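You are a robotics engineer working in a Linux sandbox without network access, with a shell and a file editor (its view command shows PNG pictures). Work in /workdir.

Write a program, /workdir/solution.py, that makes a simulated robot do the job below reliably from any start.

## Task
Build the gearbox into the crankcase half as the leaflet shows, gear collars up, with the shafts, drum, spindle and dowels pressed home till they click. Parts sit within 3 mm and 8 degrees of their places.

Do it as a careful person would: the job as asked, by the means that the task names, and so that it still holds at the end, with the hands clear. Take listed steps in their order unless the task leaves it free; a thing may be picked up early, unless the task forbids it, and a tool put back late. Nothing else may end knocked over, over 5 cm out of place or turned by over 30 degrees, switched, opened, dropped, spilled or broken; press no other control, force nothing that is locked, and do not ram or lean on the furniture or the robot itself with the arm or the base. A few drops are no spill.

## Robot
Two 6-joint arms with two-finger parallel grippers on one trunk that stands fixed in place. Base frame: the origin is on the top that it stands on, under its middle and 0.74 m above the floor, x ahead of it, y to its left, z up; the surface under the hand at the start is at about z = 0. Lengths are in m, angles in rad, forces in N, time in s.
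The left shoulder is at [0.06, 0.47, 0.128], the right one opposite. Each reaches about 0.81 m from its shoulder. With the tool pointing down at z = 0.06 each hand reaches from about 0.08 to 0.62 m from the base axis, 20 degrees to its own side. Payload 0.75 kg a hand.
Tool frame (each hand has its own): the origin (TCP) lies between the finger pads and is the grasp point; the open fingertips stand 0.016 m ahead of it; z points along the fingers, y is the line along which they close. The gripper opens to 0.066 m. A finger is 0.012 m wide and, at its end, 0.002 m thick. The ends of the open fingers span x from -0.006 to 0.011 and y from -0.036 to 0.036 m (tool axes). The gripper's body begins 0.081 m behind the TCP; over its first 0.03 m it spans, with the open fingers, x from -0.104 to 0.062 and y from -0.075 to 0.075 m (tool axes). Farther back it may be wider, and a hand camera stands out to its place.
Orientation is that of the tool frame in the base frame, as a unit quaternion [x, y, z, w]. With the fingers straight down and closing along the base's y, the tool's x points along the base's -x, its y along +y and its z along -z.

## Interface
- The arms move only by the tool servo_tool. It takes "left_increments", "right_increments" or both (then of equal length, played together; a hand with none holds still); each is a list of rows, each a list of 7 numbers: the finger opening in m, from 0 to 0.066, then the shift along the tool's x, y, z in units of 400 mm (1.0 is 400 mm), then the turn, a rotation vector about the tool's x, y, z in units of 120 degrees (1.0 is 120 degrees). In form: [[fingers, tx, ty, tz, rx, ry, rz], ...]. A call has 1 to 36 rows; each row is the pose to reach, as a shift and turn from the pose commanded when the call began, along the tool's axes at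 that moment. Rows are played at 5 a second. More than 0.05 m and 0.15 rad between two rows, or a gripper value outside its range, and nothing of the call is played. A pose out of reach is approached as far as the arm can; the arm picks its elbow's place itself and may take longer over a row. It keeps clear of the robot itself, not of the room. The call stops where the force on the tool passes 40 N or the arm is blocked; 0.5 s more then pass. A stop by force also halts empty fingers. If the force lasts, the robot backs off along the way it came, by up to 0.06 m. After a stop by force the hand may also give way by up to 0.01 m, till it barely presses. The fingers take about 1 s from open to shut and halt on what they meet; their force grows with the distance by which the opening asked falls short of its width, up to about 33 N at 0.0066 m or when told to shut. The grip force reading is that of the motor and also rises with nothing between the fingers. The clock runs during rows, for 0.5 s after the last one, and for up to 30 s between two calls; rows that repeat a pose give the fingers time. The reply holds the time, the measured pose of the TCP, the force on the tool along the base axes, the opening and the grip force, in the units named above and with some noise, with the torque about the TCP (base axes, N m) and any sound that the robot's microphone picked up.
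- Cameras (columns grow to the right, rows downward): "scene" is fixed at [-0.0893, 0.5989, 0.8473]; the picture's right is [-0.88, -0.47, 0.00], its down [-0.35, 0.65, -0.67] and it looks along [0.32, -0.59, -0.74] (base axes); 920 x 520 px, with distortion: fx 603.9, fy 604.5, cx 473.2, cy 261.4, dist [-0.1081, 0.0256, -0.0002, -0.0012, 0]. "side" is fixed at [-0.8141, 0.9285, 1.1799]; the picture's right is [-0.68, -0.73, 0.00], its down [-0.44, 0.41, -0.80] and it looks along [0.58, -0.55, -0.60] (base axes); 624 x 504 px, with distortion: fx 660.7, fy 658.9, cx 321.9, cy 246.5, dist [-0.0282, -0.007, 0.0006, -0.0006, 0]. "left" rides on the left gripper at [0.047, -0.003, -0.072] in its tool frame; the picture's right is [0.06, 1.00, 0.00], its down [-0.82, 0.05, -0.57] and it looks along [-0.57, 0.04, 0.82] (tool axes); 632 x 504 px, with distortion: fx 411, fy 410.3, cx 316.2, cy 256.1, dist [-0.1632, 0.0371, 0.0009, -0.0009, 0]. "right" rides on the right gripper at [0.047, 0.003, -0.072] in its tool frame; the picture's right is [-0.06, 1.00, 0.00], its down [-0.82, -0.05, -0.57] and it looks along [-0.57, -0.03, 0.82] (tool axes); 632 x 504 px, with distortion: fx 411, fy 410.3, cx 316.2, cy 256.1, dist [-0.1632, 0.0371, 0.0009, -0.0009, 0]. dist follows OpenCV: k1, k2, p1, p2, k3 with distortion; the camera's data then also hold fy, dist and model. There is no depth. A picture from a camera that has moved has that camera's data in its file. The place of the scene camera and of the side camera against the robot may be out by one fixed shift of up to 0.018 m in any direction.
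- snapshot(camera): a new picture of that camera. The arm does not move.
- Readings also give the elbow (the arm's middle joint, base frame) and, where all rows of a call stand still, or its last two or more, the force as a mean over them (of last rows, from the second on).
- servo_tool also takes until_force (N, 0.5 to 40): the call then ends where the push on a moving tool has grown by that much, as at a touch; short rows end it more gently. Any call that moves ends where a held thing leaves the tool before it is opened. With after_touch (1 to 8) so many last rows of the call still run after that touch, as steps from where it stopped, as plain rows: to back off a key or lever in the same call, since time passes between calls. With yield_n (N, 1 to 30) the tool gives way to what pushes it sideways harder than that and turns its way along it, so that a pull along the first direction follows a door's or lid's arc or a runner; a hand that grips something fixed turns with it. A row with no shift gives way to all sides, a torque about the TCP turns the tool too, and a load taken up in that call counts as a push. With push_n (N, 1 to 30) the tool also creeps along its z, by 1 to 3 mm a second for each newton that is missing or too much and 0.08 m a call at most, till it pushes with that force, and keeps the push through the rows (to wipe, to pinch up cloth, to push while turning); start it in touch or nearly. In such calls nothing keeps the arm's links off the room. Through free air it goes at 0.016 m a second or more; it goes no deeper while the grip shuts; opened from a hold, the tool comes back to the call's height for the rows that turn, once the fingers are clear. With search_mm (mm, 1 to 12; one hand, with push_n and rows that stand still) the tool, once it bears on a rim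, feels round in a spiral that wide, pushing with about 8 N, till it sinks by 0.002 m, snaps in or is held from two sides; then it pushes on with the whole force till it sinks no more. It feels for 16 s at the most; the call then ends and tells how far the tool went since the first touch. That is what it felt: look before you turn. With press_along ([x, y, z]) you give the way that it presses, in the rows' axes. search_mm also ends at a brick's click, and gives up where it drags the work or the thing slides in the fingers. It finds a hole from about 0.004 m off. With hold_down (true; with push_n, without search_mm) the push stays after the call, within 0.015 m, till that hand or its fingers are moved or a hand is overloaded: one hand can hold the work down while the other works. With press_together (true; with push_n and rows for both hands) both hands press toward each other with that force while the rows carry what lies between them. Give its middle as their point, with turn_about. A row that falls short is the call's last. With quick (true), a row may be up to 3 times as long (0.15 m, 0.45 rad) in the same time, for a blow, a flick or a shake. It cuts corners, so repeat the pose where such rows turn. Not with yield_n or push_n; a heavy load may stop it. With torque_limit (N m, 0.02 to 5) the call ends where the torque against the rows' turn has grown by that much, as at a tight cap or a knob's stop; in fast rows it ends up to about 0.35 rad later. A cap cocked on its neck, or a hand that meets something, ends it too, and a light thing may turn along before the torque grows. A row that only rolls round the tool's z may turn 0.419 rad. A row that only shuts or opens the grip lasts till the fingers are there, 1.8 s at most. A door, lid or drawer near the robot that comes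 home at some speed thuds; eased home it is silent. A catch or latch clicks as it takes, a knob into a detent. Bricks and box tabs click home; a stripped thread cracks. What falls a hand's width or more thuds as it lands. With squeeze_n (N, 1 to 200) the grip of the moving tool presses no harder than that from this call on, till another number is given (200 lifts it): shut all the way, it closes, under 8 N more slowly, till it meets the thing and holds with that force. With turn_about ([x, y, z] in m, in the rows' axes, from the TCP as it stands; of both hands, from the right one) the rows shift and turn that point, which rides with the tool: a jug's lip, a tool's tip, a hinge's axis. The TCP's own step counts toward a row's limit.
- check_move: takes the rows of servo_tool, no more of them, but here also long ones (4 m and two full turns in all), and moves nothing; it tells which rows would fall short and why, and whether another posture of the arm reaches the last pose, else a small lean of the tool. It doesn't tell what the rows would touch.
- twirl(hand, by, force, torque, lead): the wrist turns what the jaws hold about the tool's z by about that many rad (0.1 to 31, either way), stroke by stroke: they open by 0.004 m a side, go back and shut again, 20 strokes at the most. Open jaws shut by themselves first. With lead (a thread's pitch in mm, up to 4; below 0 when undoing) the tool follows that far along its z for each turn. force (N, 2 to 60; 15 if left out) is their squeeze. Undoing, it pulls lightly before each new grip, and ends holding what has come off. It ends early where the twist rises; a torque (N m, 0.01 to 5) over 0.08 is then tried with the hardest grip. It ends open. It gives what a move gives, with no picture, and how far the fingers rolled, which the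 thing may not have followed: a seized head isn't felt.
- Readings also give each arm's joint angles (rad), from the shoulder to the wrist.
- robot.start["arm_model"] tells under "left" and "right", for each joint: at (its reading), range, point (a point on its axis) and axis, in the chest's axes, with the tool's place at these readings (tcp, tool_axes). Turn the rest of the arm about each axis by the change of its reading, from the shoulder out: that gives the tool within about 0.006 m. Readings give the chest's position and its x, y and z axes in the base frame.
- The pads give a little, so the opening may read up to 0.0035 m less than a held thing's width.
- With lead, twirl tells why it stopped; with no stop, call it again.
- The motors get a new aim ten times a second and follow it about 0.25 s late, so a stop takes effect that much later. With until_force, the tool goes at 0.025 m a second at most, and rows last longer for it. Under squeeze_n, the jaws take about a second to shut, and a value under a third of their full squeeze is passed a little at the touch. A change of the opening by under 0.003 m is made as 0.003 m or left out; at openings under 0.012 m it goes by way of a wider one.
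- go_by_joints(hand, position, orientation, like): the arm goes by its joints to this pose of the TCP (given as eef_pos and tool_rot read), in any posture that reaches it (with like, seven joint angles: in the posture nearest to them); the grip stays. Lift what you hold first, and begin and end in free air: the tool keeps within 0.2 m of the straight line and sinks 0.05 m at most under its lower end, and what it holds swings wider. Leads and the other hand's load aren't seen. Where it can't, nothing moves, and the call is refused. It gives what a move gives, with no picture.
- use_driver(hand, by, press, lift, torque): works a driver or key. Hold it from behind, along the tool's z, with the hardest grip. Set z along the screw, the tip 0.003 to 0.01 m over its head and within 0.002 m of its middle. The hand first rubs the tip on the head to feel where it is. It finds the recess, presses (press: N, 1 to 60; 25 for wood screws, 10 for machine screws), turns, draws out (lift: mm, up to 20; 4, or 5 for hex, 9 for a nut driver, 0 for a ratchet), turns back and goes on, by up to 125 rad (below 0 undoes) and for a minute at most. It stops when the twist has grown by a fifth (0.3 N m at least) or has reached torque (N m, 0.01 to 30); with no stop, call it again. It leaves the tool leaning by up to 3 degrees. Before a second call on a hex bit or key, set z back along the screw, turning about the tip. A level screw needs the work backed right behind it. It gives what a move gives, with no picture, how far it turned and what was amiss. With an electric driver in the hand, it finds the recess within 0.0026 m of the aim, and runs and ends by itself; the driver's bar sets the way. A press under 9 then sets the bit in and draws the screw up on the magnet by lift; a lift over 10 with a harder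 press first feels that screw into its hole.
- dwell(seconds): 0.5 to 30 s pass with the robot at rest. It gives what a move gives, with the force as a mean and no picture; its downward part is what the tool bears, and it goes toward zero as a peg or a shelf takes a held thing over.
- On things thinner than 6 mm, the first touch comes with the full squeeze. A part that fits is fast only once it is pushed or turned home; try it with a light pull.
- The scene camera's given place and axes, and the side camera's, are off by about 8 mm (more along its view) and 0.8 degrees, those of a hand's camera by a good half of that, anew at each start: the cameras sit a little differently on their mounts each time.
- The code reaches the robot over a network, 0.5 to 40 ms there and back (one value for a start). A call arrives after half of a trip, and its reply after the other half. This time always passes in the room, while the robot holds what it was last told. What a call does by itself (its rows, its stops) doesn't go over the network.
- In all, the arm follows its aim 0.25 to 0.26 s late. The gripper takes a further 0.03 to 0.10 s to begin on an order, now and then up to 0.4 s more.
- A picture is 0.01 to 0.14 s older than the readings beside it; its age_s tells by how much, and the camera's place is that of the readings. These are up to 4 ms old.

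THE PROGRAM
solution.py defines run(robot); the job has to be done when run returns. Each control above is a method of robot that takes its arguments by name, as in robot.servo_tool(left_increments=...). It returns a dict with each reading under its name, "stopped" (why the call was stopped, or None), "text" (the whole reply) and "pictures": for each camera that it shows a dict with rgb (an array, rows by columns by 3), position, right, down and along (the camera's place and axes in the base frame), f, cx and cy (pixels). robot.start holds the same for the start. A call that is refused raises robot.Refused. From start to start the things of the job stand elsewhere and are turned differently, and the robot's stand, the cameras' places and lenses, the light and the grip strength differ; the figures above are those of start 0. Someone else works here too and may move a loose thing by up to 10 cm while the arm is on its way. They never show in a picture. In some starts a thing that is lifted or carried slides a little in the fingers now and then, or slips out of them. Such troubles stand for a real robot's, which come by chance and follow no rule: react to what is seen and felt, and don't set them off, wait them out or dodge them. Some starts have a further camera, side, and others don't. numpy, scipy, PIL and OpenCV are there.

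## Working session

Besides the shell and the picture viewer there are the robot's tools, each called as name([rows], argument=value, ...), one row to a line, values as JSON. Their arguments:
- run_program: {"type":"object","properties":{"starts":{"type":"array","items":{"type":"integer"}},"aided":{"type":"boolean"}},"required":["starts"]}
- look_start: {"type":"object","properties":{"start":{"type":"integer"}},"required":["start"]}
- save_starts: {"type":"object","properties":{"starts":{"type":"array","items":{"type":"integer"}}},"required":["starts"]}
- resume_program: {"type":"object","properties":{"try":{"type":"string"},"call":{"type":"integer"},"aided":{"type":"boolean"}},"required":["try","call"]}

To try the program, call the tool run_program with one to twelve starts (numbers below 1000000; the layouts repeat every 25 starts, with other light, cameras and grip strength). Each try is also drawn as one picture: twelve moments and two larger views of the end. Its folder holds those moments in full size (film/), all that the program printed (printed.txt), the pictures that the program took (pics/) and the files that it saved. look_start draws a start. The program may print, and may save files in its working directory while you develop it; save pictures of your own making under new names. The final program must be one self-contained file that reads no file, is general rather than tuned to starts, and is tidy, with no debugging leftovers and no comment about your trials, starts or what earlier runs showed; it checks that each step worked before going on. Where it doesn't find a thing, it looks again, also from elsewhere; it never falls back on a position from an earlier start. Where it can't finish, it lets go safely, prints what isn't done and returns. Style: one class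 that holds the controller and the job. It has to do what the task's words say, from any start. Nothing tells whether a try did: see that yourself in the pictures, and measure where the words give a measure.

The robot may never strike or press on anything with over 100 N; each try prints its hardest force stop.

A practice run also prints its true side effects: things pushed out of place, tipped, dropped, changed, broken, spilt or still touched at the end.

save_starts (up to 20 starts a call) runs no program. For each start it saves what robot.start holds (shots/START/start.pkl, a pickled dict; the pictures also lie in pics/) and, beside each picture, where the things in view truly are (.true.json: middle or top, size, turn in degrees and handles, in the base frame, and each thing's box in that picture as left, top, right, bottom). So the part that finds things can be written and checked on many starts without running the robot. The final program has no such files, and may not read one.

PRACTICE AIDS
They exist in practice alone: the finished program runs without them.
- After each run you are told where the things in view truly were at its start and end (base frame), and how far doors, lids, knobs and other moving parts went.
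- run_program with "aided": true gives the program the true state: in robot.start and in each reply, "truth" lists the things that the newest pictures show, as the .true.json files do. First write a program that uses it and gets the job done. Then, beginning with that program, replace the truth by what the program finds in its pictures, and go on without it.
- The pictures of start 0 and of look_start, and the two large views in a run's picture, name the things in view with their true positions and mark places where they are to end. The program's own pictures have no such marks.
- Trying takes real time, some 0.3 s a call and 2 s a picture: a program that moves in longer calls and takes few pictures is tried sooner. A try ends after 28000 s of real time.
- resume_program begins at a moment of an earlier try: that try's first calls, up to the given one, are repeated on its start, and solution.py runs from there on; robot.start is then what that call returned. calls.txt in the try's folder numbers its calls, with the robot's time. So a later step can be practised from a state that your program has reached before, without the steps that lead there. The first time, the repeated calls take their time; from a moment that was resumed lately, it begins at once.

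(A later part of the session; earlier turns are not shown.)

```bash
cd /workdir; sed -n 800,1150p gearbox.py
```

```text
        return 1000 * self.reading[hand + "_width"]

    def joints(self, hand):
        """The motors' angles, sharpened by the finer reading of the tool's position."""
        joints = np.delete(np.array(self.reading[hand + "_joint angles"], float), 2)
        tool, points, axes = arm_chain(hand, joints)
        jacobian = np.cross(axes, tool[:3, 3] - points).T
        miss = 1000 * np.array(self.reading[hand + "_eef_pos"]) - tool[:3, 3]
        return joints + jacobian.T @ np.linalg.solve(jacobian @ jacobian.T + 1e3 * np.eye(3), miss)

    def true_tool(self, hand, joints, offsets=None):
        offsets = self.offsets[hand] if offsets is None else offsets
        return arm_chain(hand, joints + offsets)[0]

    def tool(self, hand):
        return self.true_tool(hand, self.joints(hand))

    def joints_for(self, hand, pose):
        return arm_joints(hand, pose) - self.offsets[hand]

    def look(self, hand):
        """A picture from a hand's camera. Its given place tells the joints' angles, once its given mount is known."""
        picture, given = self.robot.snapshot(camera=hand)["pictures"][hand], np.eye(4)
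        u, _, vt = np.linalg.svd(np.c_[picture["right"], picture["down"], picture["along"]])
        given[:3, :3], given[:3, 3] = u @ vt, 1000 * np.asarray(picture["position"])
        self.seatings[hand].append(twist_of(inverse(arm_chain(hand, self.joints(hand))[0] @ CAMERA_MOUNT[hand]) @ given))
        joints = arm_joints(hand, given @ inverse(CAMERA_MOUNT[hand] @ motion(np.median(self.seatings[hand], axis=0))))
        tool = self.true_tool(hand, joints)
        return Record(hand=hand, joints=joints, tool=tool, camera=tool @ self.mount[hand], rgb=picture["rgb"],
                      width=self.width(hand), channels=colour_channels(picture["rgb"]),
                      focal=np.array([picture["f"], picture["fy"]]), distortion=np.asarray(picture["dist"], float),
                      centre=np.array([picture["cx"], picture["cy"]]) - 0.5)

    # ------------------------------------------------------------ moving

    def command(self, hand):
        """The joint angles that the motors aim at."""
        joints = self.joints(hand)
        return joints - sag_and_play(hand, joints)[0] + self.lead[hand]

    def send(self, hand, poses, way, hold=1, touching=False):
        """Sends poses for the motors to aim at; `way` is the direction in which each joint is to end its move."""
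        start, aims = self.joints(hand), [arm_chain(hand, self.command(hand))[0]]
        for pose in poses:
            step = twist_of(inverse(aims[-1]) @ pose)
            count = int(max(np.linalg.norm(step[:3]) / 46, np.linalg.norm(step[3:]) / 0.14)) + 1
            aims += [aims[-1] @ motion(share * step) for share in np.arange(1, count + 1) / count]
        for first in range(0, len(aims) - 1, 33):
            twists = [twist_of(inverse(aims[first]) @ aim) for aim in aims[first + 1:first + 34]]
            rows = [[self.opening[hand] / 1000, *(twist[:3] / 400).tolist(), *(twist[3:] / (120 * DEG)).tolist()] for twist in twists]
            self.reading = self.robot.servo_tool(**{hand + "_increments": rows + rows[-1:] * hold})
            if self.reading["stopped"]:
                break
        end = self.joints(hand)
        sag, play = sag_and_play(hand, end)
        lead = (arm_joints(hand, aims[-1]) - end + sag + np.pi) % (2 * np.pi) - np.pi
        if self.reading["stopped"]:
            lead = np.zeros(6)
        elif not touching:
            lead = np.where((abs(end - start) > 2e-3) & (way != 0), way * play, np.clip(lead, -play, play))
        self.lead[hand] = lead
        if self.held and self.width(self.held.hand) < 1.5:
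            raise InterruptedError(f"the {self.held.name} has slipped")
        return self.reading["stopped"]

    def play(self, hand, path, push=0.0, **options):
        """Sends a joint path, leading each joint by its sag, its friction and the push asked for."""
        last, way, poses = self.joints(hand), np.zeros(6), []
        for joints in path:
            moving = abs(joints - last) > 5e-4
            way, last = np.where(moving, np.sign(joints - last), way), np.where(moving, joints, last)
            sag, play = sag_and_play(hand, joints)
            poses.append(arm_chain(hand, joints - sag + way * play + push)[0])
        return self.send(hand, poses, way, **options)

    def slide(self, hand, point, places, speed=2.5, **options):
        """Brings a point of the tool through places nearby by shifts alone, which the arm follows best."""
        joints, lead, way, poses = self.joints(hand), self.lead[hand], np.zeros(6), []
        aim, corners = arm_chain(hand, self.command(hand))[0], np.vstack([carry(self.tool(hand), point), places])
        for target in np.concatenate([np.linspace(start, end, min(int(np.linalg.norm(end - start) / speed) + 2, 30))[1:]
                                      for start, end in zip(corners, corners[1:])]):
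            sag, play = sag_and_play(hand, joints)
            for _ in range(25):
                lead = (arm_joints(hand, aim) + sag - joints + np.pi) % (2 * np.pi) - np.pi
                step = lead - np.clip(lead, -play, play)
                miss = target - carry(self.true_tool(hand, joints + step), point)
                if np.linalg.norm(miss) < 0.1:
                    break
                aim = shift(*0.8 * miss) @ aim
            joints, way = joints + step, np.sign(step)
            poses.append(aim)
        return self.send(hand, poses, way, **options)

    def lean_on(self, hand, point, force):
        """Presses straight down with a point of the tool, from where it stands; gives the place that it gets to."""
        joints = self.joints(hand)
        tool, points, axes = arm_chain(hand, joints + self.offsets[hand])
        strain = np.cross(axes, carry(tool, point) - points) @ -Z * force / 1000 / JOINT_STIFFNESS
        sag, play = sag_and_play(hand, joints)
        rest = joints - sag + play * (JOINT_PLAY_BY_LOAD > 0) * (force > 0)
        self.send(hand, [arm_chain(hand, rest + share * strain)[0] for share in (0.5, 0.8, 1)], np.zeros(6),
                  hold=4 * (force > 0), touching=True)
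        return carry(self.tool(hand), point)

    def lower(self, hand, point, bottom, force):
        """Lowers a point of the tool toward a height, leaning on it where it is held up; gives the height reached."""
        height = carry(self.tool(hand), point)[2]
        while height > bottom + 1:
            before, step = height, min(height - bottom, 8)
            self.glide(hand, shift(z=-step) @ self.tool(hand), 3, touching=True)
            height = carry(self.tool(hand), point)[2]
            if height > max(before - step / 2, bottom + 1):
                height = self.lean_on(hand, point, force)[2]
            if height > before - 1:
                break
        return height

    def follow(self, hand, corners, speed=30.0, **options):
        """Moves through the joint angles given, easing in and out; gives the reason for a stop."""
        corners = np.array([self.joints(hand), *corners])
        dense = np.concatenate([np.linspace(a, b, 6, endpoint=False) for a, b in zip(corners, corners[1:])] + [corners[-1:]])
        poses = [arm_chain(hand, joints)[0] for joints in dense]
        twists = np.array([twist_of(inverse(a) @ b) for a, b in zip(poses, poses[1:])])
        cost = np.maximum(np.linalg.norm(twists[:, :3], axis=1) / speed, np.linalg.norm(twists[:, 3:], axis=1) / 0.11)
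        progress = np.r_[0, np.cumsum(cost + 1e-9)]
        count = int(np.ceil(progress[-1] + 2 * min(progress[-1], 1.0)))
        pace = np.minimum(np.minimum(np.arange(1, count + 1), np.arange(count, 0, -1)), 3)
        marks = np.cumsum(pace) / pace.sum() * progress[-1]
        path = np.array([np.interp(marks, progress, angles) for angles in dense.T]).T
        for piece in np.array_split(path, -(-count // 31)):
            stopped = self.play(hand, piece, **options)
            if stopped:
                return stopped
        return None

    def straight(self, hand, pose, start=None):
        """Joint angles along the straight line to a pose."""
        start = self.tool(hand) if start is None else start
        twist = twist_of(inverse(start) @ pose)
        count = int(max(np.linalg.norm(twist[:3]) / 20, np.linalg.norm(twist[3:]) / 0.15)) + 1
        return [self.joints_for(hand, start @ motion(twist * (k + 1) / count)) for k in range(count)]

    def close_in(self, hand, point, place, tolerance=0.55, leeway=2.5):
        """Comes down on a place in ever shorter steps, until the point of the tool stands over it."""
        for _ in range(8):
            miss = carry(self.tool(hand), point) - place
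            if np.hypot(miss[0], miss[1]) < tolerance and abs(miss[2]) < leeway:
                break
            stopped = self.slide(hand, point, place + Z * max(0.0, 0.5 * miss[2] - 0.5), 5)
            if stopped:
                return stopped
        return None

    def touch_down(self, hand, point, place):
        """Sets a point of the tool down on a place; gives where it stood just before it touched."""
        self.close_in(hand, point, place + Z * 3.5, 0.7, 2.0)
        above = carry(self.tool(hand), point)
        self.slide(hand, point, place - Z, 1.2, touching=True)
        return above

    def set_fingers(self, hand, opening):
        rows = 2 + int(abs(opening - self.width(hand)) / 13)
        self.opening[hand] = opening
        self.reading = self.robot.servo_tool(**{hand + "_increments": [[opening / 1000, 0, 0, 0, 0, 0, 0]] * rows})

    # ------------------------------------------------------------ calibration

    def viewpoint(self, hand, target, distance, attitude, above=0.25):
        """The tool pose from which the target shows `above` the picture's middle, clear of the fingers."""
        camera = attitude @ self.mount[hand]
        line = unit(camera[:3, 2] - above * camera[:3, 1])
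        return shift(*(np.asarray(target) - distance * line - camera[:3, 3])) @ attitude

    def sight_case(self, view):
        rough = find_seals(view)
        fitted = None if rough is None else fit_case(view, rough)
        if fitted is not None:
            covariance = fitted[1] + np.diag([0.1, 0.1, 0.1, 4e-4, 4e-4, 4e-4]) ** 2
            self.sightings.append(Record(hand=view.hand, joints=view.joints, seen=inverse(view.camera) @ fitted[0],
                                         weight=np.linalg.cholesky(np.linalg.inv(covariance)).T))
        return fitted is not None

    def calibrate(self):
        """Looks at the case from several sides with each hand, then solves for the arms' errors."""
        target, views = np.array([350.0, -55.0, 40.0]), []
        for hand in ("right", "left"):
            self.park(OTHER[hand])
            for roll, lean, distance in ((0, 15, 270), (-50, 15, 230), (-100, 25, 220), (0, 35, 250),
                                         (50, 15, 230), (100, 25, 220), (170, 25, 230), (0, 5, 200)):
                bearing = np.arctan2(*(target - SHOULDER[hand])[1::-1])
                attitude = turn(Z * bearing) @ turn(-Y * lean * DEG) @ pointing_down(roll * DEG)
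                pose = within_reach(hand, self.viewpoint(hand, target, distance, attitude))
                self.follow(hand, [self.joints_for(hand, pose)])
                views.append(self.look(hand))
                if self.sight_case(views[-1]) and len(self.sightings) == 1:
                    target = carry(views[-1].camera @ self.sightings[0].seen, [10, -10, 40])
        self.solve_calibration()
        for view in views:
            view.tool = self.true_tool(view.hand, view.joints)
            view.camera = view.tool @ self.mount[view.hand]
        return views

    def solve_calibration(self):
        """Finds the joint offsets, the camera mounts and the case's pose that explain all sightings."""
        spread = np.r_[np.full(6, 0.03), np.full(3, 4.0), np.full(3, 0.005)]
        spread = np.r_[spread, spread, 100.0, 100.0, 0.3, 0.3]

        def unpack(values):
            values = values * spread
            arms = {hand: (values[k:k + 6], CAMERA_MOUNT[hand] @ motion(values[k + 6:k + 12]))
                    for hand, k in zip(SIDE, (0, 12))}
            return arms, shift(350 + values[24], values[25], values[26]) @ turn(Z * values[27])

        def misfit(values):
            arms, case = unpack(values)
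            errors = [s.weight @ twist_of(inverse(self.true_tool(s.hand, s.joints, arms[s.hand][0])
                                                  @ arms[s.hand][1] @ s.seen) @ case) for s in self.sightings]
            return np.concatenate([*errors, values])

        fit = least_squares(misfit, least_squares(misfit, np.zeros(28), max_nfev=6).x, loss="soft_l1", f_scale=2, max_nfev=15)
        arms, self.case = unpack(fit.x)
        for hand, (offsets, mount) in arms.items():
            self.offsets[hand], self.mount[hand] = offsets, mount
        return fit

    # ------------------------------------------------------------ planning

    def gaps(self, points, leave_out=None):
        """The distance from the points to the table and to each thing near them."""
        gaps = [points[:, 2].min()]
        low, high = points.min(0), points.max(0)
        for thing in (*self.fixtures, *self.racks.values(), *self.clutter, *self.parts):
            if thing is leave_out or thing is self.held or thing.pose is None:
                continue
            solids = np.asarray(thing.solids)
            centres = carry(thing.pose, np.c_[solids[:, :2], solids[:, 6:].mean(1)])
            extents = np.linalg.norm(np.c_[solids[:, 3:5] + solids[:, 5:6], (solids[:, 7] - solids[:, 6]) / 2], axis=1)
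            near = np.linalg.norm(np.clip(centres, low, high) - centres, axis=1) < extents + 20
            if near.any():
                close = (abs(points - centres[near].mean(0)) < np.ptp(centres[near], axis=0) + extents[near].max() + 20).all(1)
                if close.any():
                    gaps.append(distances(solids[near], carry(inverse(thing.pose), points[close])).min())
        return np.array(gaps)

    def stance_cost(self, hand, pose, openings, rise, part=None):
        """How awkward it is to bring the hand straight down to a pose from `rise` above; inf if it can't."""
        joints, raised = self.joints_for(hand, pose), self.joints_for(hand, shift(z=rise) @ pose)
        margin = min(joint_margin(joints), joint_margin(raised))
        if margin < 0.04 or abs(joints - raised).max() > 1.0:
            return np.inf
        points = carry(pose, hand_skin(*openings))
        floor = points[-len(HAND_BODY):, 2].min()
        if floor < 2 or points[:, 2].min() < 0.5:
            return np.inf
        gaps = np.r_[floor, self.gaps(points, part)[1:]]
        if gaps.min() < 0.4:
            return np.inf
        stretch, fold, lean = 0.9 / (joints[2] - 0.2), max(0.0, joints[2] - 2.5), np.arccos(min(1.0, -pose[2, 2]))
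        return ((4.3 / gaps) ** 2).sum() + 0.15 / margin + stretch ** 3 + 40 * fold + 1.5 * lean ** 2 + 0.1 * joints[3] ** 2

    def picks(self, part, pose):
        """The holds on a part at a pose that the arms can reach."""
        shape, origin, axis, rolls = part.model, pose[:3, 3], pose[:3, 2], (0,)
        headings, leans = np.arange(0, 360, 10) * DEG, np.arange(-50, 51, 10) * DEG
        if abs(axis[2]) < 0.7:
            lengthwise, leans = np.arctan2(axis[1], axis[0]) + np.array([0, np.pi]), np.arange(-70, 71, 5) * DEG
            spans = {"drum": [(52, -5, 9, 30, lengthwise), (40, -4, 9, 30, lengthwise), (40, 7.5, 15, 56, lengthwise + np.pi / 2)],
                     "dowel": [(21, -3.7, 3.7, 10, lengthwise), (12, -3.7, 3.7, 24, lengthwise + np.pi / 2)],
                     "strainer": [(27, -1.9, 2.5, 36, lengthwise)], "shaft": [(shape.height - 22, -5, 5, 15, lengthwise)]}
            rolls = (0, -12, 12, -24, 24) if shape.kind == "drum" else rolls
        else:
            square = np.arctan2(pose[1, 0], pose[0, 0]) + np.array([0, np.pi])
            leans = leans[leans > 15 * DEG] if shape.kind == "shaft" else leans
            raised = origin[2] > np.median(self.ground[cells_near(origin, 13)]) + 2.5
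            spans = {"gear": [(5, -3.5, 5, 2 * shape.radius, headings)], "fork": [(11, -5.5, 5, 16, headings)],
                     "washer": [(1, -3.5, 3.5, 26, headings) if raised else (1, -0.4, 1, 26, headings)],
                     "shaft": [(shape.height - 44, -9, 9, 15, headings)], "drum": [(58, -8, 8, 30, headings)], "dowel": [(20, -5, 4, 10, headings)],
                     "strainer": [(29, -5, 5, 5, square), (29, -5, 5, 36, square + np.pi / 2)]}
        picks = []
        for along, low, high, width, headings in spans[shape.kind]:
            x, y, z = origin + along * axis
            lowest = max(z + low, np.median(self.ground[cells_near((x, y), width / 2)]) + 0.7)
            for heading, lean in product(headings, leans):
                grip = inverse(pose) @ pinch_pose(x, y, lowest, max(z + high, lowest + 1), pointing_down(heading, lean))
                picks += [Record(hand=hand, pose=rolled, grip=grip, width=width, opening=min(66, width + 12), sink=1.5 * (low > -2))
                          for rolled in (pose @ turn(Z * roll * DEG) for roll in rolls) for hand in SIDE
                          if joint_margin(self.joints_for(hand, rolled @ grip)) > 0.04]
        return picks

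    def pick_cost(self, part, pick):
        tool = pick.pose @ pick.grip
        mishaps = sum(hand == pick.hand and np.linalg.norm(twist_of(inverse(pose) @ tool) * [1, 1, 1, 70, 70, 70]) < 30
                      for hand, pose in self.mishaps)
        return self.stance_cost(pick.hand, tool, (pick.width, pick.opening), 40, part) + 20 * tool[2, 1] ** 2 + 12 * mishaps

    def release_cost(self, part, pick, goal, pose):
        """How awkward it is to bring a part that is held like this to a pose, and how poorly the camera sees it there."""
        tool = pose @ pick.grip
        key = pick.hand, *np.round(tool[:3].ravel() * np.tile([20, 20, 20, 0.5], 3)).astype(int)
        if key not in goal.known:
            openings = pick.width, min(66, pick.width + 7)
            goal.known[key] = self.stance_cost(pick.hand, tool, openings, goal.above - pose[2, 3], part)
        steepness = unit((pick.grip @ self.mount[pick.hand])[:3, 3])[2]
        poor_view = 25 * max(0.0, 0.6 - steepness) + 150 * max(0.0, steepness - 0.95) * (part.model.kind == "drum")
        return goal.known[key] + (0.0 if goal.entry is None else poor_view)

    def best_release(self, part, pick, goal):
        """The cheapest pose in which to let go of a part that is held like this, after its cost."""
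        best = np.inf, None
        for drop in goal.drops:
            penalty = 0.5 * (drop - goal.drops[0])
            for spin in np.arange(goal.spins * (best[0] > penalty + 2)) * 2 * np.pi / goal.spins:
                pose = shift(z=drop) @ goal.pose @ turn(Z * spin)
                best = min(best, (self.release_cost(part, pick, goal, pose) + penalty, pose), key=lambda option: option[0])
        return best

    def plan(self, part, poses, goal):
        """The cheapest way to take a part at one of these poses and bring it straight down to its goal."""
        best = Record(cost=np.inf)
        for pick in (pick for pose in poses for pick in self.picks(part, pose)):
            key = pick.hand, *np.round(pick.grip[:3].ravel(), 2)
            if key not in goal.known:
                goal.known[key] = self.best_release(part, pick, goal)[0]
            pick.cost, pick.goal = goal.known[key], goal
            if pick.cost < best.cost:
                pick.cost += self.pick_cost(part, pick)
                best = min(best, pick, key=lambda option: option.cost)
        return best

    def free_places(self, near):
        """Places on the bench with room round them that both hands reach, the nearest first."""
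        things = [*self.fixtures, *self.racks.values(), *(part for part in self.parts if part.pose is not None and part.pose is not near)]
        room = cv2.distanceTransform(np.uint8(WORK_AREA & (relief(things + self.clutter) == 0)), cv2.DIST_L2, 3)[::20, ::20] * CELL
        places = GRID[::20, ::20]
        cost = np.linalg.norm(places - near[:3, 3], axis=-1) / 4 + np.linalg.norm(places - [220, 0, 0], axis=-1) / 2 - 2 * np.minimum(room, 90)
        return places[room > 45][np.argsort(cost[room > 45])]

    def plan_relay(self, part, goal):
        """The cheapest way to lay a part down elsewhere so that it can be taken to its goal from there."""
        best, rest = Record(cost=np.inf), np.eye(4) if part.model.kind == "strainer" else levelled(part.model, part.pose)
        picks = [pick for pose in self.either_end(part, part.pose) for pick in self.picks(part, pose) if (rest @ pick.grip)[2, 2] < -0.6]
        picks = sorted(((self.pick_cost(part, pick), pick) for pick in picks), key=lambda option: option[0])
        for place in self.free_places(part.pose)[:30:2]:
            for angle in np.arange(0, 360, 20) * DEG:
                stop = Record(pose=shift(*place) @ turn(Z * angle) @ rest, drops=(0.5,), spins=1, entry=None, above=50, known={})
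                cost, pick = min(((cost + self.best_release(part, pick, stop)[0], pick) for cost, pick in picks[:10]),
                                 key=lambda option: option[0], default=(np.inf, None))
                if cost < best.cost - 3:
                    cost += self.plan(part, self.either_end(part, stop.pose), goal).cost
                if cost < best.cost - 3:
                    best = Record(**vars(pick), cost=cost, goal=stop)
```

```bash
cd /workdir; sed -n 1150,1480p gearbox.py
```

```text
                    best = Record(**vars(pick), cost=cost, goal=stop)
            if best.cost < 14:
                break
        return best

    def plan_turn_over(self, part, goal):
        """The cheapest way to draw a dowel that is in head first, and lay it so that it can go in the other way round."""
        shape, best = part.model, Record(cost=np.inf)
        hole, swap = Record(**{**vars(goal), "drops": (1,), "known": {}}), end_for_end(shape, np.eye(4))
        for place in self.free_places(part.pose)[:30:2]:
            for angle in np.arange(0, 360, 30) * DEG:
                rest = shift(*place) @ turn(Z * angle) @ resting_poses(shape)[0]
                out = self.plan(part, [rest @ swap], hole)
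                cost = out.cost + (self.plan(part, [rest], goal).cost if out.cost < best.cost else 0)
                if cost < best.cost:
                    pose = shift(z=-1) @ self.best_release(part, out, hole)[1] @ swap
                    best = Record(**{**vars(out), "cost": cost, "pose": pose, "grip": swap @ shift(z=1) @ out.grip,
                                     "goal": Record(pose=rest, entry=None)})
            if best.cost < 22:
                break
        return best

    def either_end(self, part, pose):
        """The poses that a part may have, given that the two ends of a dowel and of the strainer look alike."""
        if part.model.kind == "dowel" and not part.ends_known or part.model.kind == "strainer" and pose[2, 2] < 0.7:
            return [pose, end_for_end(part.model, pose)]
        return [pose]

    def plan_stage(self, part):
        stage = part.stage
        goal = Record(pose=self.case @ stage.seat, drops=stage.drops, spins={"fork": 1, "strainer": 2}.get(part.model.kind, 36),
                      entry=stage.entry, above=max(stage.entry + 8, 112), known={})
        if part.pose[2, 2] < -0.7:
            return self.plan_turn_over(part, goal)
        direct = self.plan(part, self.either_end(part, part.pose), goal)
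        if direct.cost > 15 and part.pose[2, 3] < 30 and (part.pose[2, 2] < 0.7 or part.model.kind in ("gear", "fork")):
            relay = self.plan_relay(part, goal)
            if relay.cost + 8 < direct.cost:
                return relay
        return direct

    def lifted(self, hand, joints, height):
        """Joint angles near these with the tool at a height: straight above if the arm can, else swung up by one joint."""
        pose, hinge = self.true_tool(hand, joints), 2 if joints[2] > 1.3 else 1
        above = self.joints_for(hand, within_reach(hand, shift(z=height - pose[2, 3]) @ pose))
        if joint_margin(above) > 0 and abs(above - joints).max() < 0.8:
            return above
        for _ in range(3):
            pose, points, axes = arm_chain(hand, joints + self.offsets[hand])
            lever = max(150.0, np.cross(pose[:3, 3] - points[hinge], axes[hinge])[2])
            joints = joints - np.eye(6)[hinge] * max(0.0, height - pose[2, 3]) / lever
        return joints

    def route(self, hand, goal, extra_height):
        """Joint angles up from where the hand is, across at the lowest safe height, and down to the goal."""
        start, points, routes = self.tool(hand), hand_skin(self.width(hand))[::2], []
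        if self.held is not None and self.held.hand == hand:
            points = np.r_[points, carry(inverse(self.held.grip), self.held.model.skin)]
        lowest = max(start[2, 3], goal[2, 3]) + extra_height
        for height in np.arange(lowest, max(345, lowest + 1), 20):
            up, down = [self.joints(hand)], [self.joints_for(hand, goal)]
            for path, end in ((up, start), (down, goal)):
                for z in np.arange(height, end[2, 3] + 0.5, -20)[::-1]:
                    path.append(self.lifted(hand, path[-1], z))
            count = int(abs((down[-1] - up[-1]) * [40, 25, 20, 8, 12, 8]).max()) + 2
            across = [self.lifted(hand, joints, height) for joints in np.linspace(up[-1], down[-1], count)]
            room = min(self.gaps(carry(self.true_tool(hand, joints), points)).min() for joints in across)
            routes.append((min(room, 14), -height, up[1:] + across[1:-1] + down[::-1]))
            if room >= 14:
                break
        return max(routes, key=lambda route: route[:2])[2]

    def travel(self, hand, goal):
        """Moves to a pose, and by a higher way if it is stopped; tells whether it got there."""
        return any(not self.follow(hand, self.route(hand, goal, extra), speed) for extra, speed in ((0, 30), (60, 12)))

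    def park(self, hand):
        self.travel(hand, shift(280, -400 * SIDE[hand], 250) @ pointing_down(15 * DEG * SIDE[hand]))

    def glide(self, hand, pose, speed=8.0, **options):
        return self.follow(hand, self.straight(hand, pose), speed, **options)

    def make_way(self, hand):
        """Parks the other hand, unless it is parked."""
        if np.linalg.norm(self.tool(OTHER[hand])[:3, 3] - [280, 400 * SIDE[hand], 250]) > 25:
            self.park(OTHER[hand])

    # ------------------------------------------------------------ searching

    def look_down(self, x, y, distance=310):
        """A picture of a place on the table, from as nearly overhead as a hand gets with ease."""
        options = []
        for hand in SIDE:
            now = self.joints(hand)
            for heading in np.arange(0, 360, 30) * DEG:
                for lean in np.array([-45, -32, -20, -8, 5, 18]) * DEG:
                    pose = self.viewpoint(hand, (x, y, 0), distance, pointing_down(heading, lean))
                    cost = ((lean + 20 * DEG) / 0.2) ** 2 + 0.4 * abs(self.joints_for(hand, pose) - now).sum()
                    options.append((cost + 0.01 * y * SIDE[hand], hand, pose))
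        best = np.inf, None, None
        for cost, hand, pose in sorted(options, key=lambda option: option[0]):
            if cost < best[0]:
                best = min(best, (cost + self.stance_cost(hand, pose, (66,), 0), hand, pose), key=lambda option: option[0])
        if best[1] is None:
            return None
        _, hand, pose = best
        self.make_way(hand)
        self.opening[hand] = 66
        self.travel(hand, pose)
        return self.look(hand)

    def on_plate(self, points, margin=0.0):
        local = carry(inverse(self.case), points)[..., :2]
        return ((local > PLATE[0] - margin) & (local < PLATE[2] + margin)).all(-1)

    def in_case(self, shape, pose):
        return distances(CASE[1:], carry(inverse(self.case) @ pose, shape.middle) * [1, 1, 0] + Z * 10) < 2

    def find_surroundings(self, shares):
        """Adds the case, the leaflet behind it and the walls at the bench's end to the fixtures."""
        bench = carry(inverse(self.case), GRID[shares[BENCH] > 0.6])
        back, right = np.percentile(bench[:, 0], 99.9), np.percentile(bench[:, 1], 0.1)
        self.fixtures += [Record(pose=self.case, solids=CASE),
                          Record(pose=self.case, solids=[block((back + 50, -900), (back + 50, 900), 100, 0, 900),
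                                                         block((-900, right - 50), (900, right - 50), 100, 0, 900)])]
        ahead = carry(inverse(self.case), GRID)[..., 0] > PLATE[2, 0]
        sheet = carry(inverse(self.case), max(patches(ahead & (shares[BENCH] < 0.2) & shares[BENCH:].any(0), 60), key=len))
        front = np.median([sheet[abs(sheet[:, 1] - y) < CELL, 0].min() for y in np.percentile(sheet[:, 1], np.arange(5, 96, 5))])
        sides = np.sort(sheet[abs(sheet[:, 0] - front - 25) < 15, 1])[[0, -1]]
        self.fixtures.append(Record(pose=self.case @ shift(front - 3, sides.mean()) @ turn(Y * 25 * DEG),
                                    solids=[block((0, 0), (250, 0), np.ptp(sides) + 8, 0, 320)]))

    def slot_fits(self, views, rack, pose):
        """For each slot of a rack at this pose: its part's name, how surely the part is in it, and the part's pose."""
        for name, slot in rack.slots:
            shape, place = MODELS[name], pose @ slot
            best = best_views(views, carry(place, shape.middle), 35)
            place, found = fit_part(best, shape, place, freedoms(place, pose, (1.5, 1.5, 0), (0, 0, 0)))
            fit = max(match_silhouette(view, shape, place, 1)[0] for view in best) if shape.colour == STEEL else 0.4
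            yield name, (0.5 + found + fit) * (found > 0.28 and fit > 0.05), place

    def find_racks(self, views):
        """Finds the wooden racks that these views show whole; what was noted on a rack that has moved is given up."""
        shares = chart(views, RACK_TOP - 1)
        wood = cv2.morphologyEx(np.uint8((shares[BROWN] > 0.3) & (shares[BENCH] < 0.35)), cv2.MORPH_CLOSE, np.ones((7, 7)))
        cut_off = widened(~shares[BENCH:].any(0), 6)
        for patch, (index, rack) in product(patches(wood, 22), enumerate(RACKS)):
            centre, angle, length, width = bounding_box(patch)
            if abs(length - rack.length) < 14 and abs(width - rack.width) < 12 and cut_off[cells_of(patch)].sum() < 12:
                board = [block((-rack.length / 2, 0), (rack.length / 2, 0), rack.width, 0, RACK_TOP)]
                shape = model("rack", BROWN, board, [rectangle(rack.length, rack.width, 0, RACK_TOP)])
                pose, before = shift(*centre) @ turn(Z * angle), self.racks.get(index)
                pose, _ = fit_part(best_views(views, centre, length / 2, 3), shape, pose, freedoms(pose, pose, (2, 2, 0), (0, 0, 1.5)))
                pose = max(pose, pose @ turn(Z * np.pi), key=lambda way: way[:3, 0] @ before.pose[:3, 0] if before
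                           else sum(score for _, score, _ in self.slot_fits(views, rack, way)))
                if before and np.linalg.norm(twist_of(inverse(pose) @ before.pose) * [1, 1, 1, 80, 80, 80]) > 10:
                    self.finds = [find for find in self.finds if not relief([before])[cells_of(find.centre)]]
                self.racks[index] = Record(pose=pose, solids=board + rack.ribs)
        self.ground = relief([Record(pose=self.case, solids=CASE[:1]), *self.racks.values()])

    def resting_freedom(self, shape, pose, reach):
        """How a resting part may differ from its pose; on uneven ground it may also be tilted."""
        points = carry(pose, shape.skin)
        under = np.array([self.ground[cells_of(points + 3 * way)] for way in (X, Y, -X, -Y)])
        propped = np.ptp(under) > 3 and (pose[2, 2] < 0.995 or shape.kind in ("gear", "fork"))
        return freedoms(pose, shift(*carry(pose, shape.middle)), (reach, reach, 3 * propped), (5 * propped, 5 * propped, 5))

    def identify(self, views, spot, names):
        """What may lie near a spot: for the likeliest of the parts named, a score and a pose."""
        views = best_views(views, spot, 36, 3)
        floor, guesses, readings = shift(*spot[:2], np.median(self.ground[cells_near(spot, 8)])), [], {}
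        colours = tints_at(views[0], floor[:3, 3] + GRID[:16, :16] - GRID[8, 8])
        for name in names:
            shape = MODELS[name]
            if np.mean(colours == shape.colour) > 0.08:
                guesses.append((*max((match_silhouette(views[0], shape, floor @ pose, 45 if shape.kind == "shaft" else 20) for pose in resting_poses(shape)),
                                     key=lambda match: match[0]), name))
        for fit, guess, name in sorted(guesses, key=lambda guess: -guess[0])[:3]:
            shape = MODELS[name]
            for pose in look_alikes(shape, guess) if fit > 0.25 else ():
                for reach in (10, 4):
                    centre = shift(*carry(pose, shape.middle) * [1, 1, 0])
                    fit, pose = match_silhouette(views[0], shape, settled(shape, centre @ levelled(shape, pose), self.ground), reach)
                open_views = [view for view in views if match_silhouette(view, shape, pose, 8)[0] > 0.75 * fit] or views
                pose, found = fit_part(open_views, shape, pose, self.resting_freedom(shape, pose, max(1.5, shape.height / 20)))
                score = found + np.mean([match_silhouette(view, shape, pose, 1)[0] for view in open_views])
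                if shape.kind == "gear":
                    score += 0.7 * teeth_fit(open_views, shape, pose) - 0.55 if shape.colour == STEEL else 0.3
                if score > readings.get(name, (0,))[0] and (found > 0.25 or fit > 0.5) and not self.in_case(shape, pose):
                    readings[name] = score, drum_by_grooves(open_views, pose) if shape.kind == "drum" else pose
        return readings

    def note(self, readings):
        """Keeps what may lie at a place, unless it is doubtful or something surer is noted there."""
        for name, centre in self.mistakes:
            if name in readings and np.linalg.norm(carry(readings[name][1], MODELS[name].middle) - centre) < 12:
                readings[name] = readings[name][0] - 0.45, readings[name][1]
        readings = {name: reading for name, reading in readings.items() if reading[0] > self.least_score}
        if not readings:
            return None
        name, (score, pose) = max(readings.items(), key=lambda item: item[1][0])
        find = Record(readings=readings, score=score, centre=carry(pose, MODELS[name].middle),
                      reach=min(np.ptp(MODELS[name].skin, axis=0)[:2].max(), 30))
        rivals = [other for other in self.finds if np.linalg.norm(other.centre - find.centre) < (other.reach + find.reach) / 2.3]
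        if all(other.score < score for other in rivals):
            self.finds = [other for other in self.finds if not any(other is rival for rival in rivals)] + [find]
        return find

    def remember(self, part, pose):
        """Notes where a part is known to be."""
        self.finds = [find for find in self.finds if find is not part.find]
        part.find, part.built = self.note({part.name: (9.0, pose)}), False
        self.share_out()

    def share_out(self):
        """Gives each part that isn't built in the find that suits it best, or none."""
        parts = [part for part in self.parts if not part.built and part is not self.held]
        scores = np.array([[find.readings.get(part.name, (0,))[0] + 0.001 * (find is part.find) for find in self.finds]
                           + [0.01] * len(parts) for part in parts])
        for part, column in zip(parts, linear_sum_assignment(scores, maximize=True)[1] if parts else ()):
            part.find = self.finds[column] if column < len(self.finds) else None
            part.pose = part.find.readings[part.name][1] if part.find else None
        known = [*self.fixtures, *self.racks.values(), *(part for part in self.parts if part.pose is not None)]
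        strange = cv2.blur(np.float32(self.filled & ~widened(relief(known) > 0, 22)), (8, 8))[::8, ::8] > 0.4
        self.clutter = [Record(pose=np.eye(4), solids=[disc(11, 0, 40, x, y) for x, y, _ in GRID[::8, ::8][strange]])] * bool(strange.any())

    def take_stock(self, views):
        """Notes the parts that these views show in the racks or lying loose; gives the spots where something lies."""
        for index, rack in self.racks.items():
            for name, score, pose in self.slot_fits(views, RACKS[index], rack.pose):
                self.note({name: (score, pose)})
        shares, on_rack = chart(views, 3.5 + self.ground), widened(self.ground > PLATE_TOP + 4, 5)
        seen = shares[BENCH:].any(0)
        clear, bare = ~widened(~seen, 14), shares[BENCH] + shares[RED] * self.on_plate(GRID, 3) + shares[BROWN] * on_rack
        self.filled, self.unchecked = self.filled & (bare < 0.5), self.unchecked & ~clear
        self.finds = [find for find in self.finds if find.centre[2] > 20 or bare[cells_near(find.centre, 12)].mean() < 0.9]
        self.share_out()
        fixed = widened(relief([*self.fixtures[:1], Record(pose=self.case, solids=CASE[1:]), *self.fixtures[2:]]) > 0, 5)
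        density = cv2.GaussianBlur(np.float32((1 - bare) * (seen & ~fixed)), (0, 0), 3)
        peaks = (density == cv2.dilate(density, np.ones((11, 11)))) & (density > 0.27) & clear & WORK_AREA
        loose = [part for part in self.parts if not part.built and (part.pose is None or part.pose[2, 2] < 0.7 or part.pose[2, 3] < 3)]
        spots = []
        for spot in GRID[peaks][np.argsort(-density[peaks])]:
            names = {part.name for part in loose if part.fallen or not on_rack[cells_of(spot)]}
            if names and all(np.linalg.norm(spot - other) > 16 for other in spots):
                spots.append(spot)
                self.note(self.identify(views, spot, sorted(names)))
        self.share_out()
        return spots

    def survey(self, views):
        """Maps the bench from the views given and from a round of views from above."""
        self.fixtures.append(Record(pose=np.eye(4), solids=[block((100, 0), (700, 0), 900, 0, 115)]))
        self.fixtures.append(Record(pose=self.case @ shift(170, 0) @ turn(Y * 25 * DEG), solids=[block((0, 0), (250, 0), 500, 0, 320)]))
        views = views + [view for view in (self.look_down(*place) for place in SURVEY) if view]
        del self.fixtures[1:]
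        self.map_bench(views)

    def map_bench(self, views):
        shares = chart(views, 3.5 + PLATE_TOP * self.on_plate(GRID))
        self.find_surroundings(shares)
        self.find_racks(views)
        self.filled, self.unchecked = shares[BENCH:].any(0) & (shares[BENCH] < 0.35) & WORK_AREA, WORK_AREA
        for spot in self.take_stock(views):
            if all(np.linalg.norm((find.centre - spot)[:2]) > 30 for find in self.finds):
                self.unchecked = self.unchecked | cells_near(spot, 25)

    def search(self, missing, near):
        """Looks over the unchecked places, those near a point first, and then anew over the whole bench."""
        views = []
        for distance, self.least_score in ((250, 0.85), (290, 0.78), (220, 0.7)):
            while missing():
                self.unchecked = self.unchecked & (relief(self.fixtures[:1] + self.fixtures[2:]) == 0)
                interest = cv2.GaussianBlur(np.float32(self.unchecked), (0, 0), 14)
                interest *= self.unchecked / (1 + (np.linalg.norm(GRID - near, axis=-1) / 200) ** 2)
                if interest.max() < 0.004:
                    break
                place = GRID[np.unravel_index(interest.argmax(), interest.shape)]
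                self.unchecked = self.unchecked & ~cells_near(place, 35)
                view = self.look_down(*place[:2], distance)
                if view:
                    views = views[-3:] + [view]
                    self.find_racks(views)
                    self.take_stock([view])
            if not missing():
                return True
            self.unchecked, self.mistakes = WORK_AREA, self.mistakes[-1:]
        return False

    # ------------------------------------------------------------ handling

    def forget(self, part, mistaken=False):
        """Gives up a part's place, so that it is looked for around there."""
        self.finds = [other.find for other in self.parts if other is not part and any(find is other.find for find in self.finds)]
        self.mistakes += [(part.name, carry(part.pose, part.model.middle))] * mistaken
        self.last_seen = carry(part.pose, part.model.middle) * [1, 1, 0]
        part.built = part.ends_known = False
        self.unchecked = self.unchecked | (cells_near(self.last_seen, 130) & WORK_AREA)
        self.share_out()

    def refit_resting(self, view, part, reach):
        """Measures anew where a part rests; gives how far off that was, or inf if it isn't there."""
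        shape, before = part.model, part.pose
        freedom = np.r_[self.resting_freedom(shape, before, reach), freedoms(before, np.eye(4), (0, 0, 1.0), (0, 0, 0))]
        pose, found = fit_part([view], shape, before, freedom)
        if found < 0.25:
            return np.inf
        part.pose = pose
        part.find.readings = {part.name: (2.0, pose)}
        return np.linalg.norm(carry(pose, shape.middle) - carry(before, shape.middle))

    def refit_held(self, view, part):
        """Measures anew how a part sits in the fingers, and looks farther afield if it has slid."""
        before, pads, fits = view.tool @ inverse(part.grip), view.tool @ shift(z=10), []
        slides = np.arange(-40, 17, 8) if part.model.height > 50 else (0,)
        for slack, slide in ((1, 0), *product((4,), slides)):
            start = before @ shift(z=slide)
            freedom = freedoms(start, pads, (1.2 * slack, 0.4, 1.2 * slack), (0.5, 3 * slack, 0.5))
            pose, found = fit_part([view], part.model, start, freedom)
            slid = np.linalg.norm(carry(pose @ inverse(before), pads[:3, 3]) - pads[:3, 3])
            fits.append((found - 0.01 * slack - 0.02 * np.sqrt(slid), found, pose))
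            if found > 0.85 * part.clarity and slack == 1:
                break
        _, part.clarity, pose = max(fits, key=lambda fit: fit[0])
        if part.clarity > 0.22:
            part.grip = inverse(pose) @ view.tool
        return part.clarity > 0.22

    def drift(self, view, place):
        """How far a place in the case lies, by this picture, from where the calibration has it."""
        assembly = Record(body=[(*solid[:6], 24, solid[7]) for solid in CASE if solid[5] > 0 and 24 < solid[7] != 54], profiles=list(CASE_RINGS))
```

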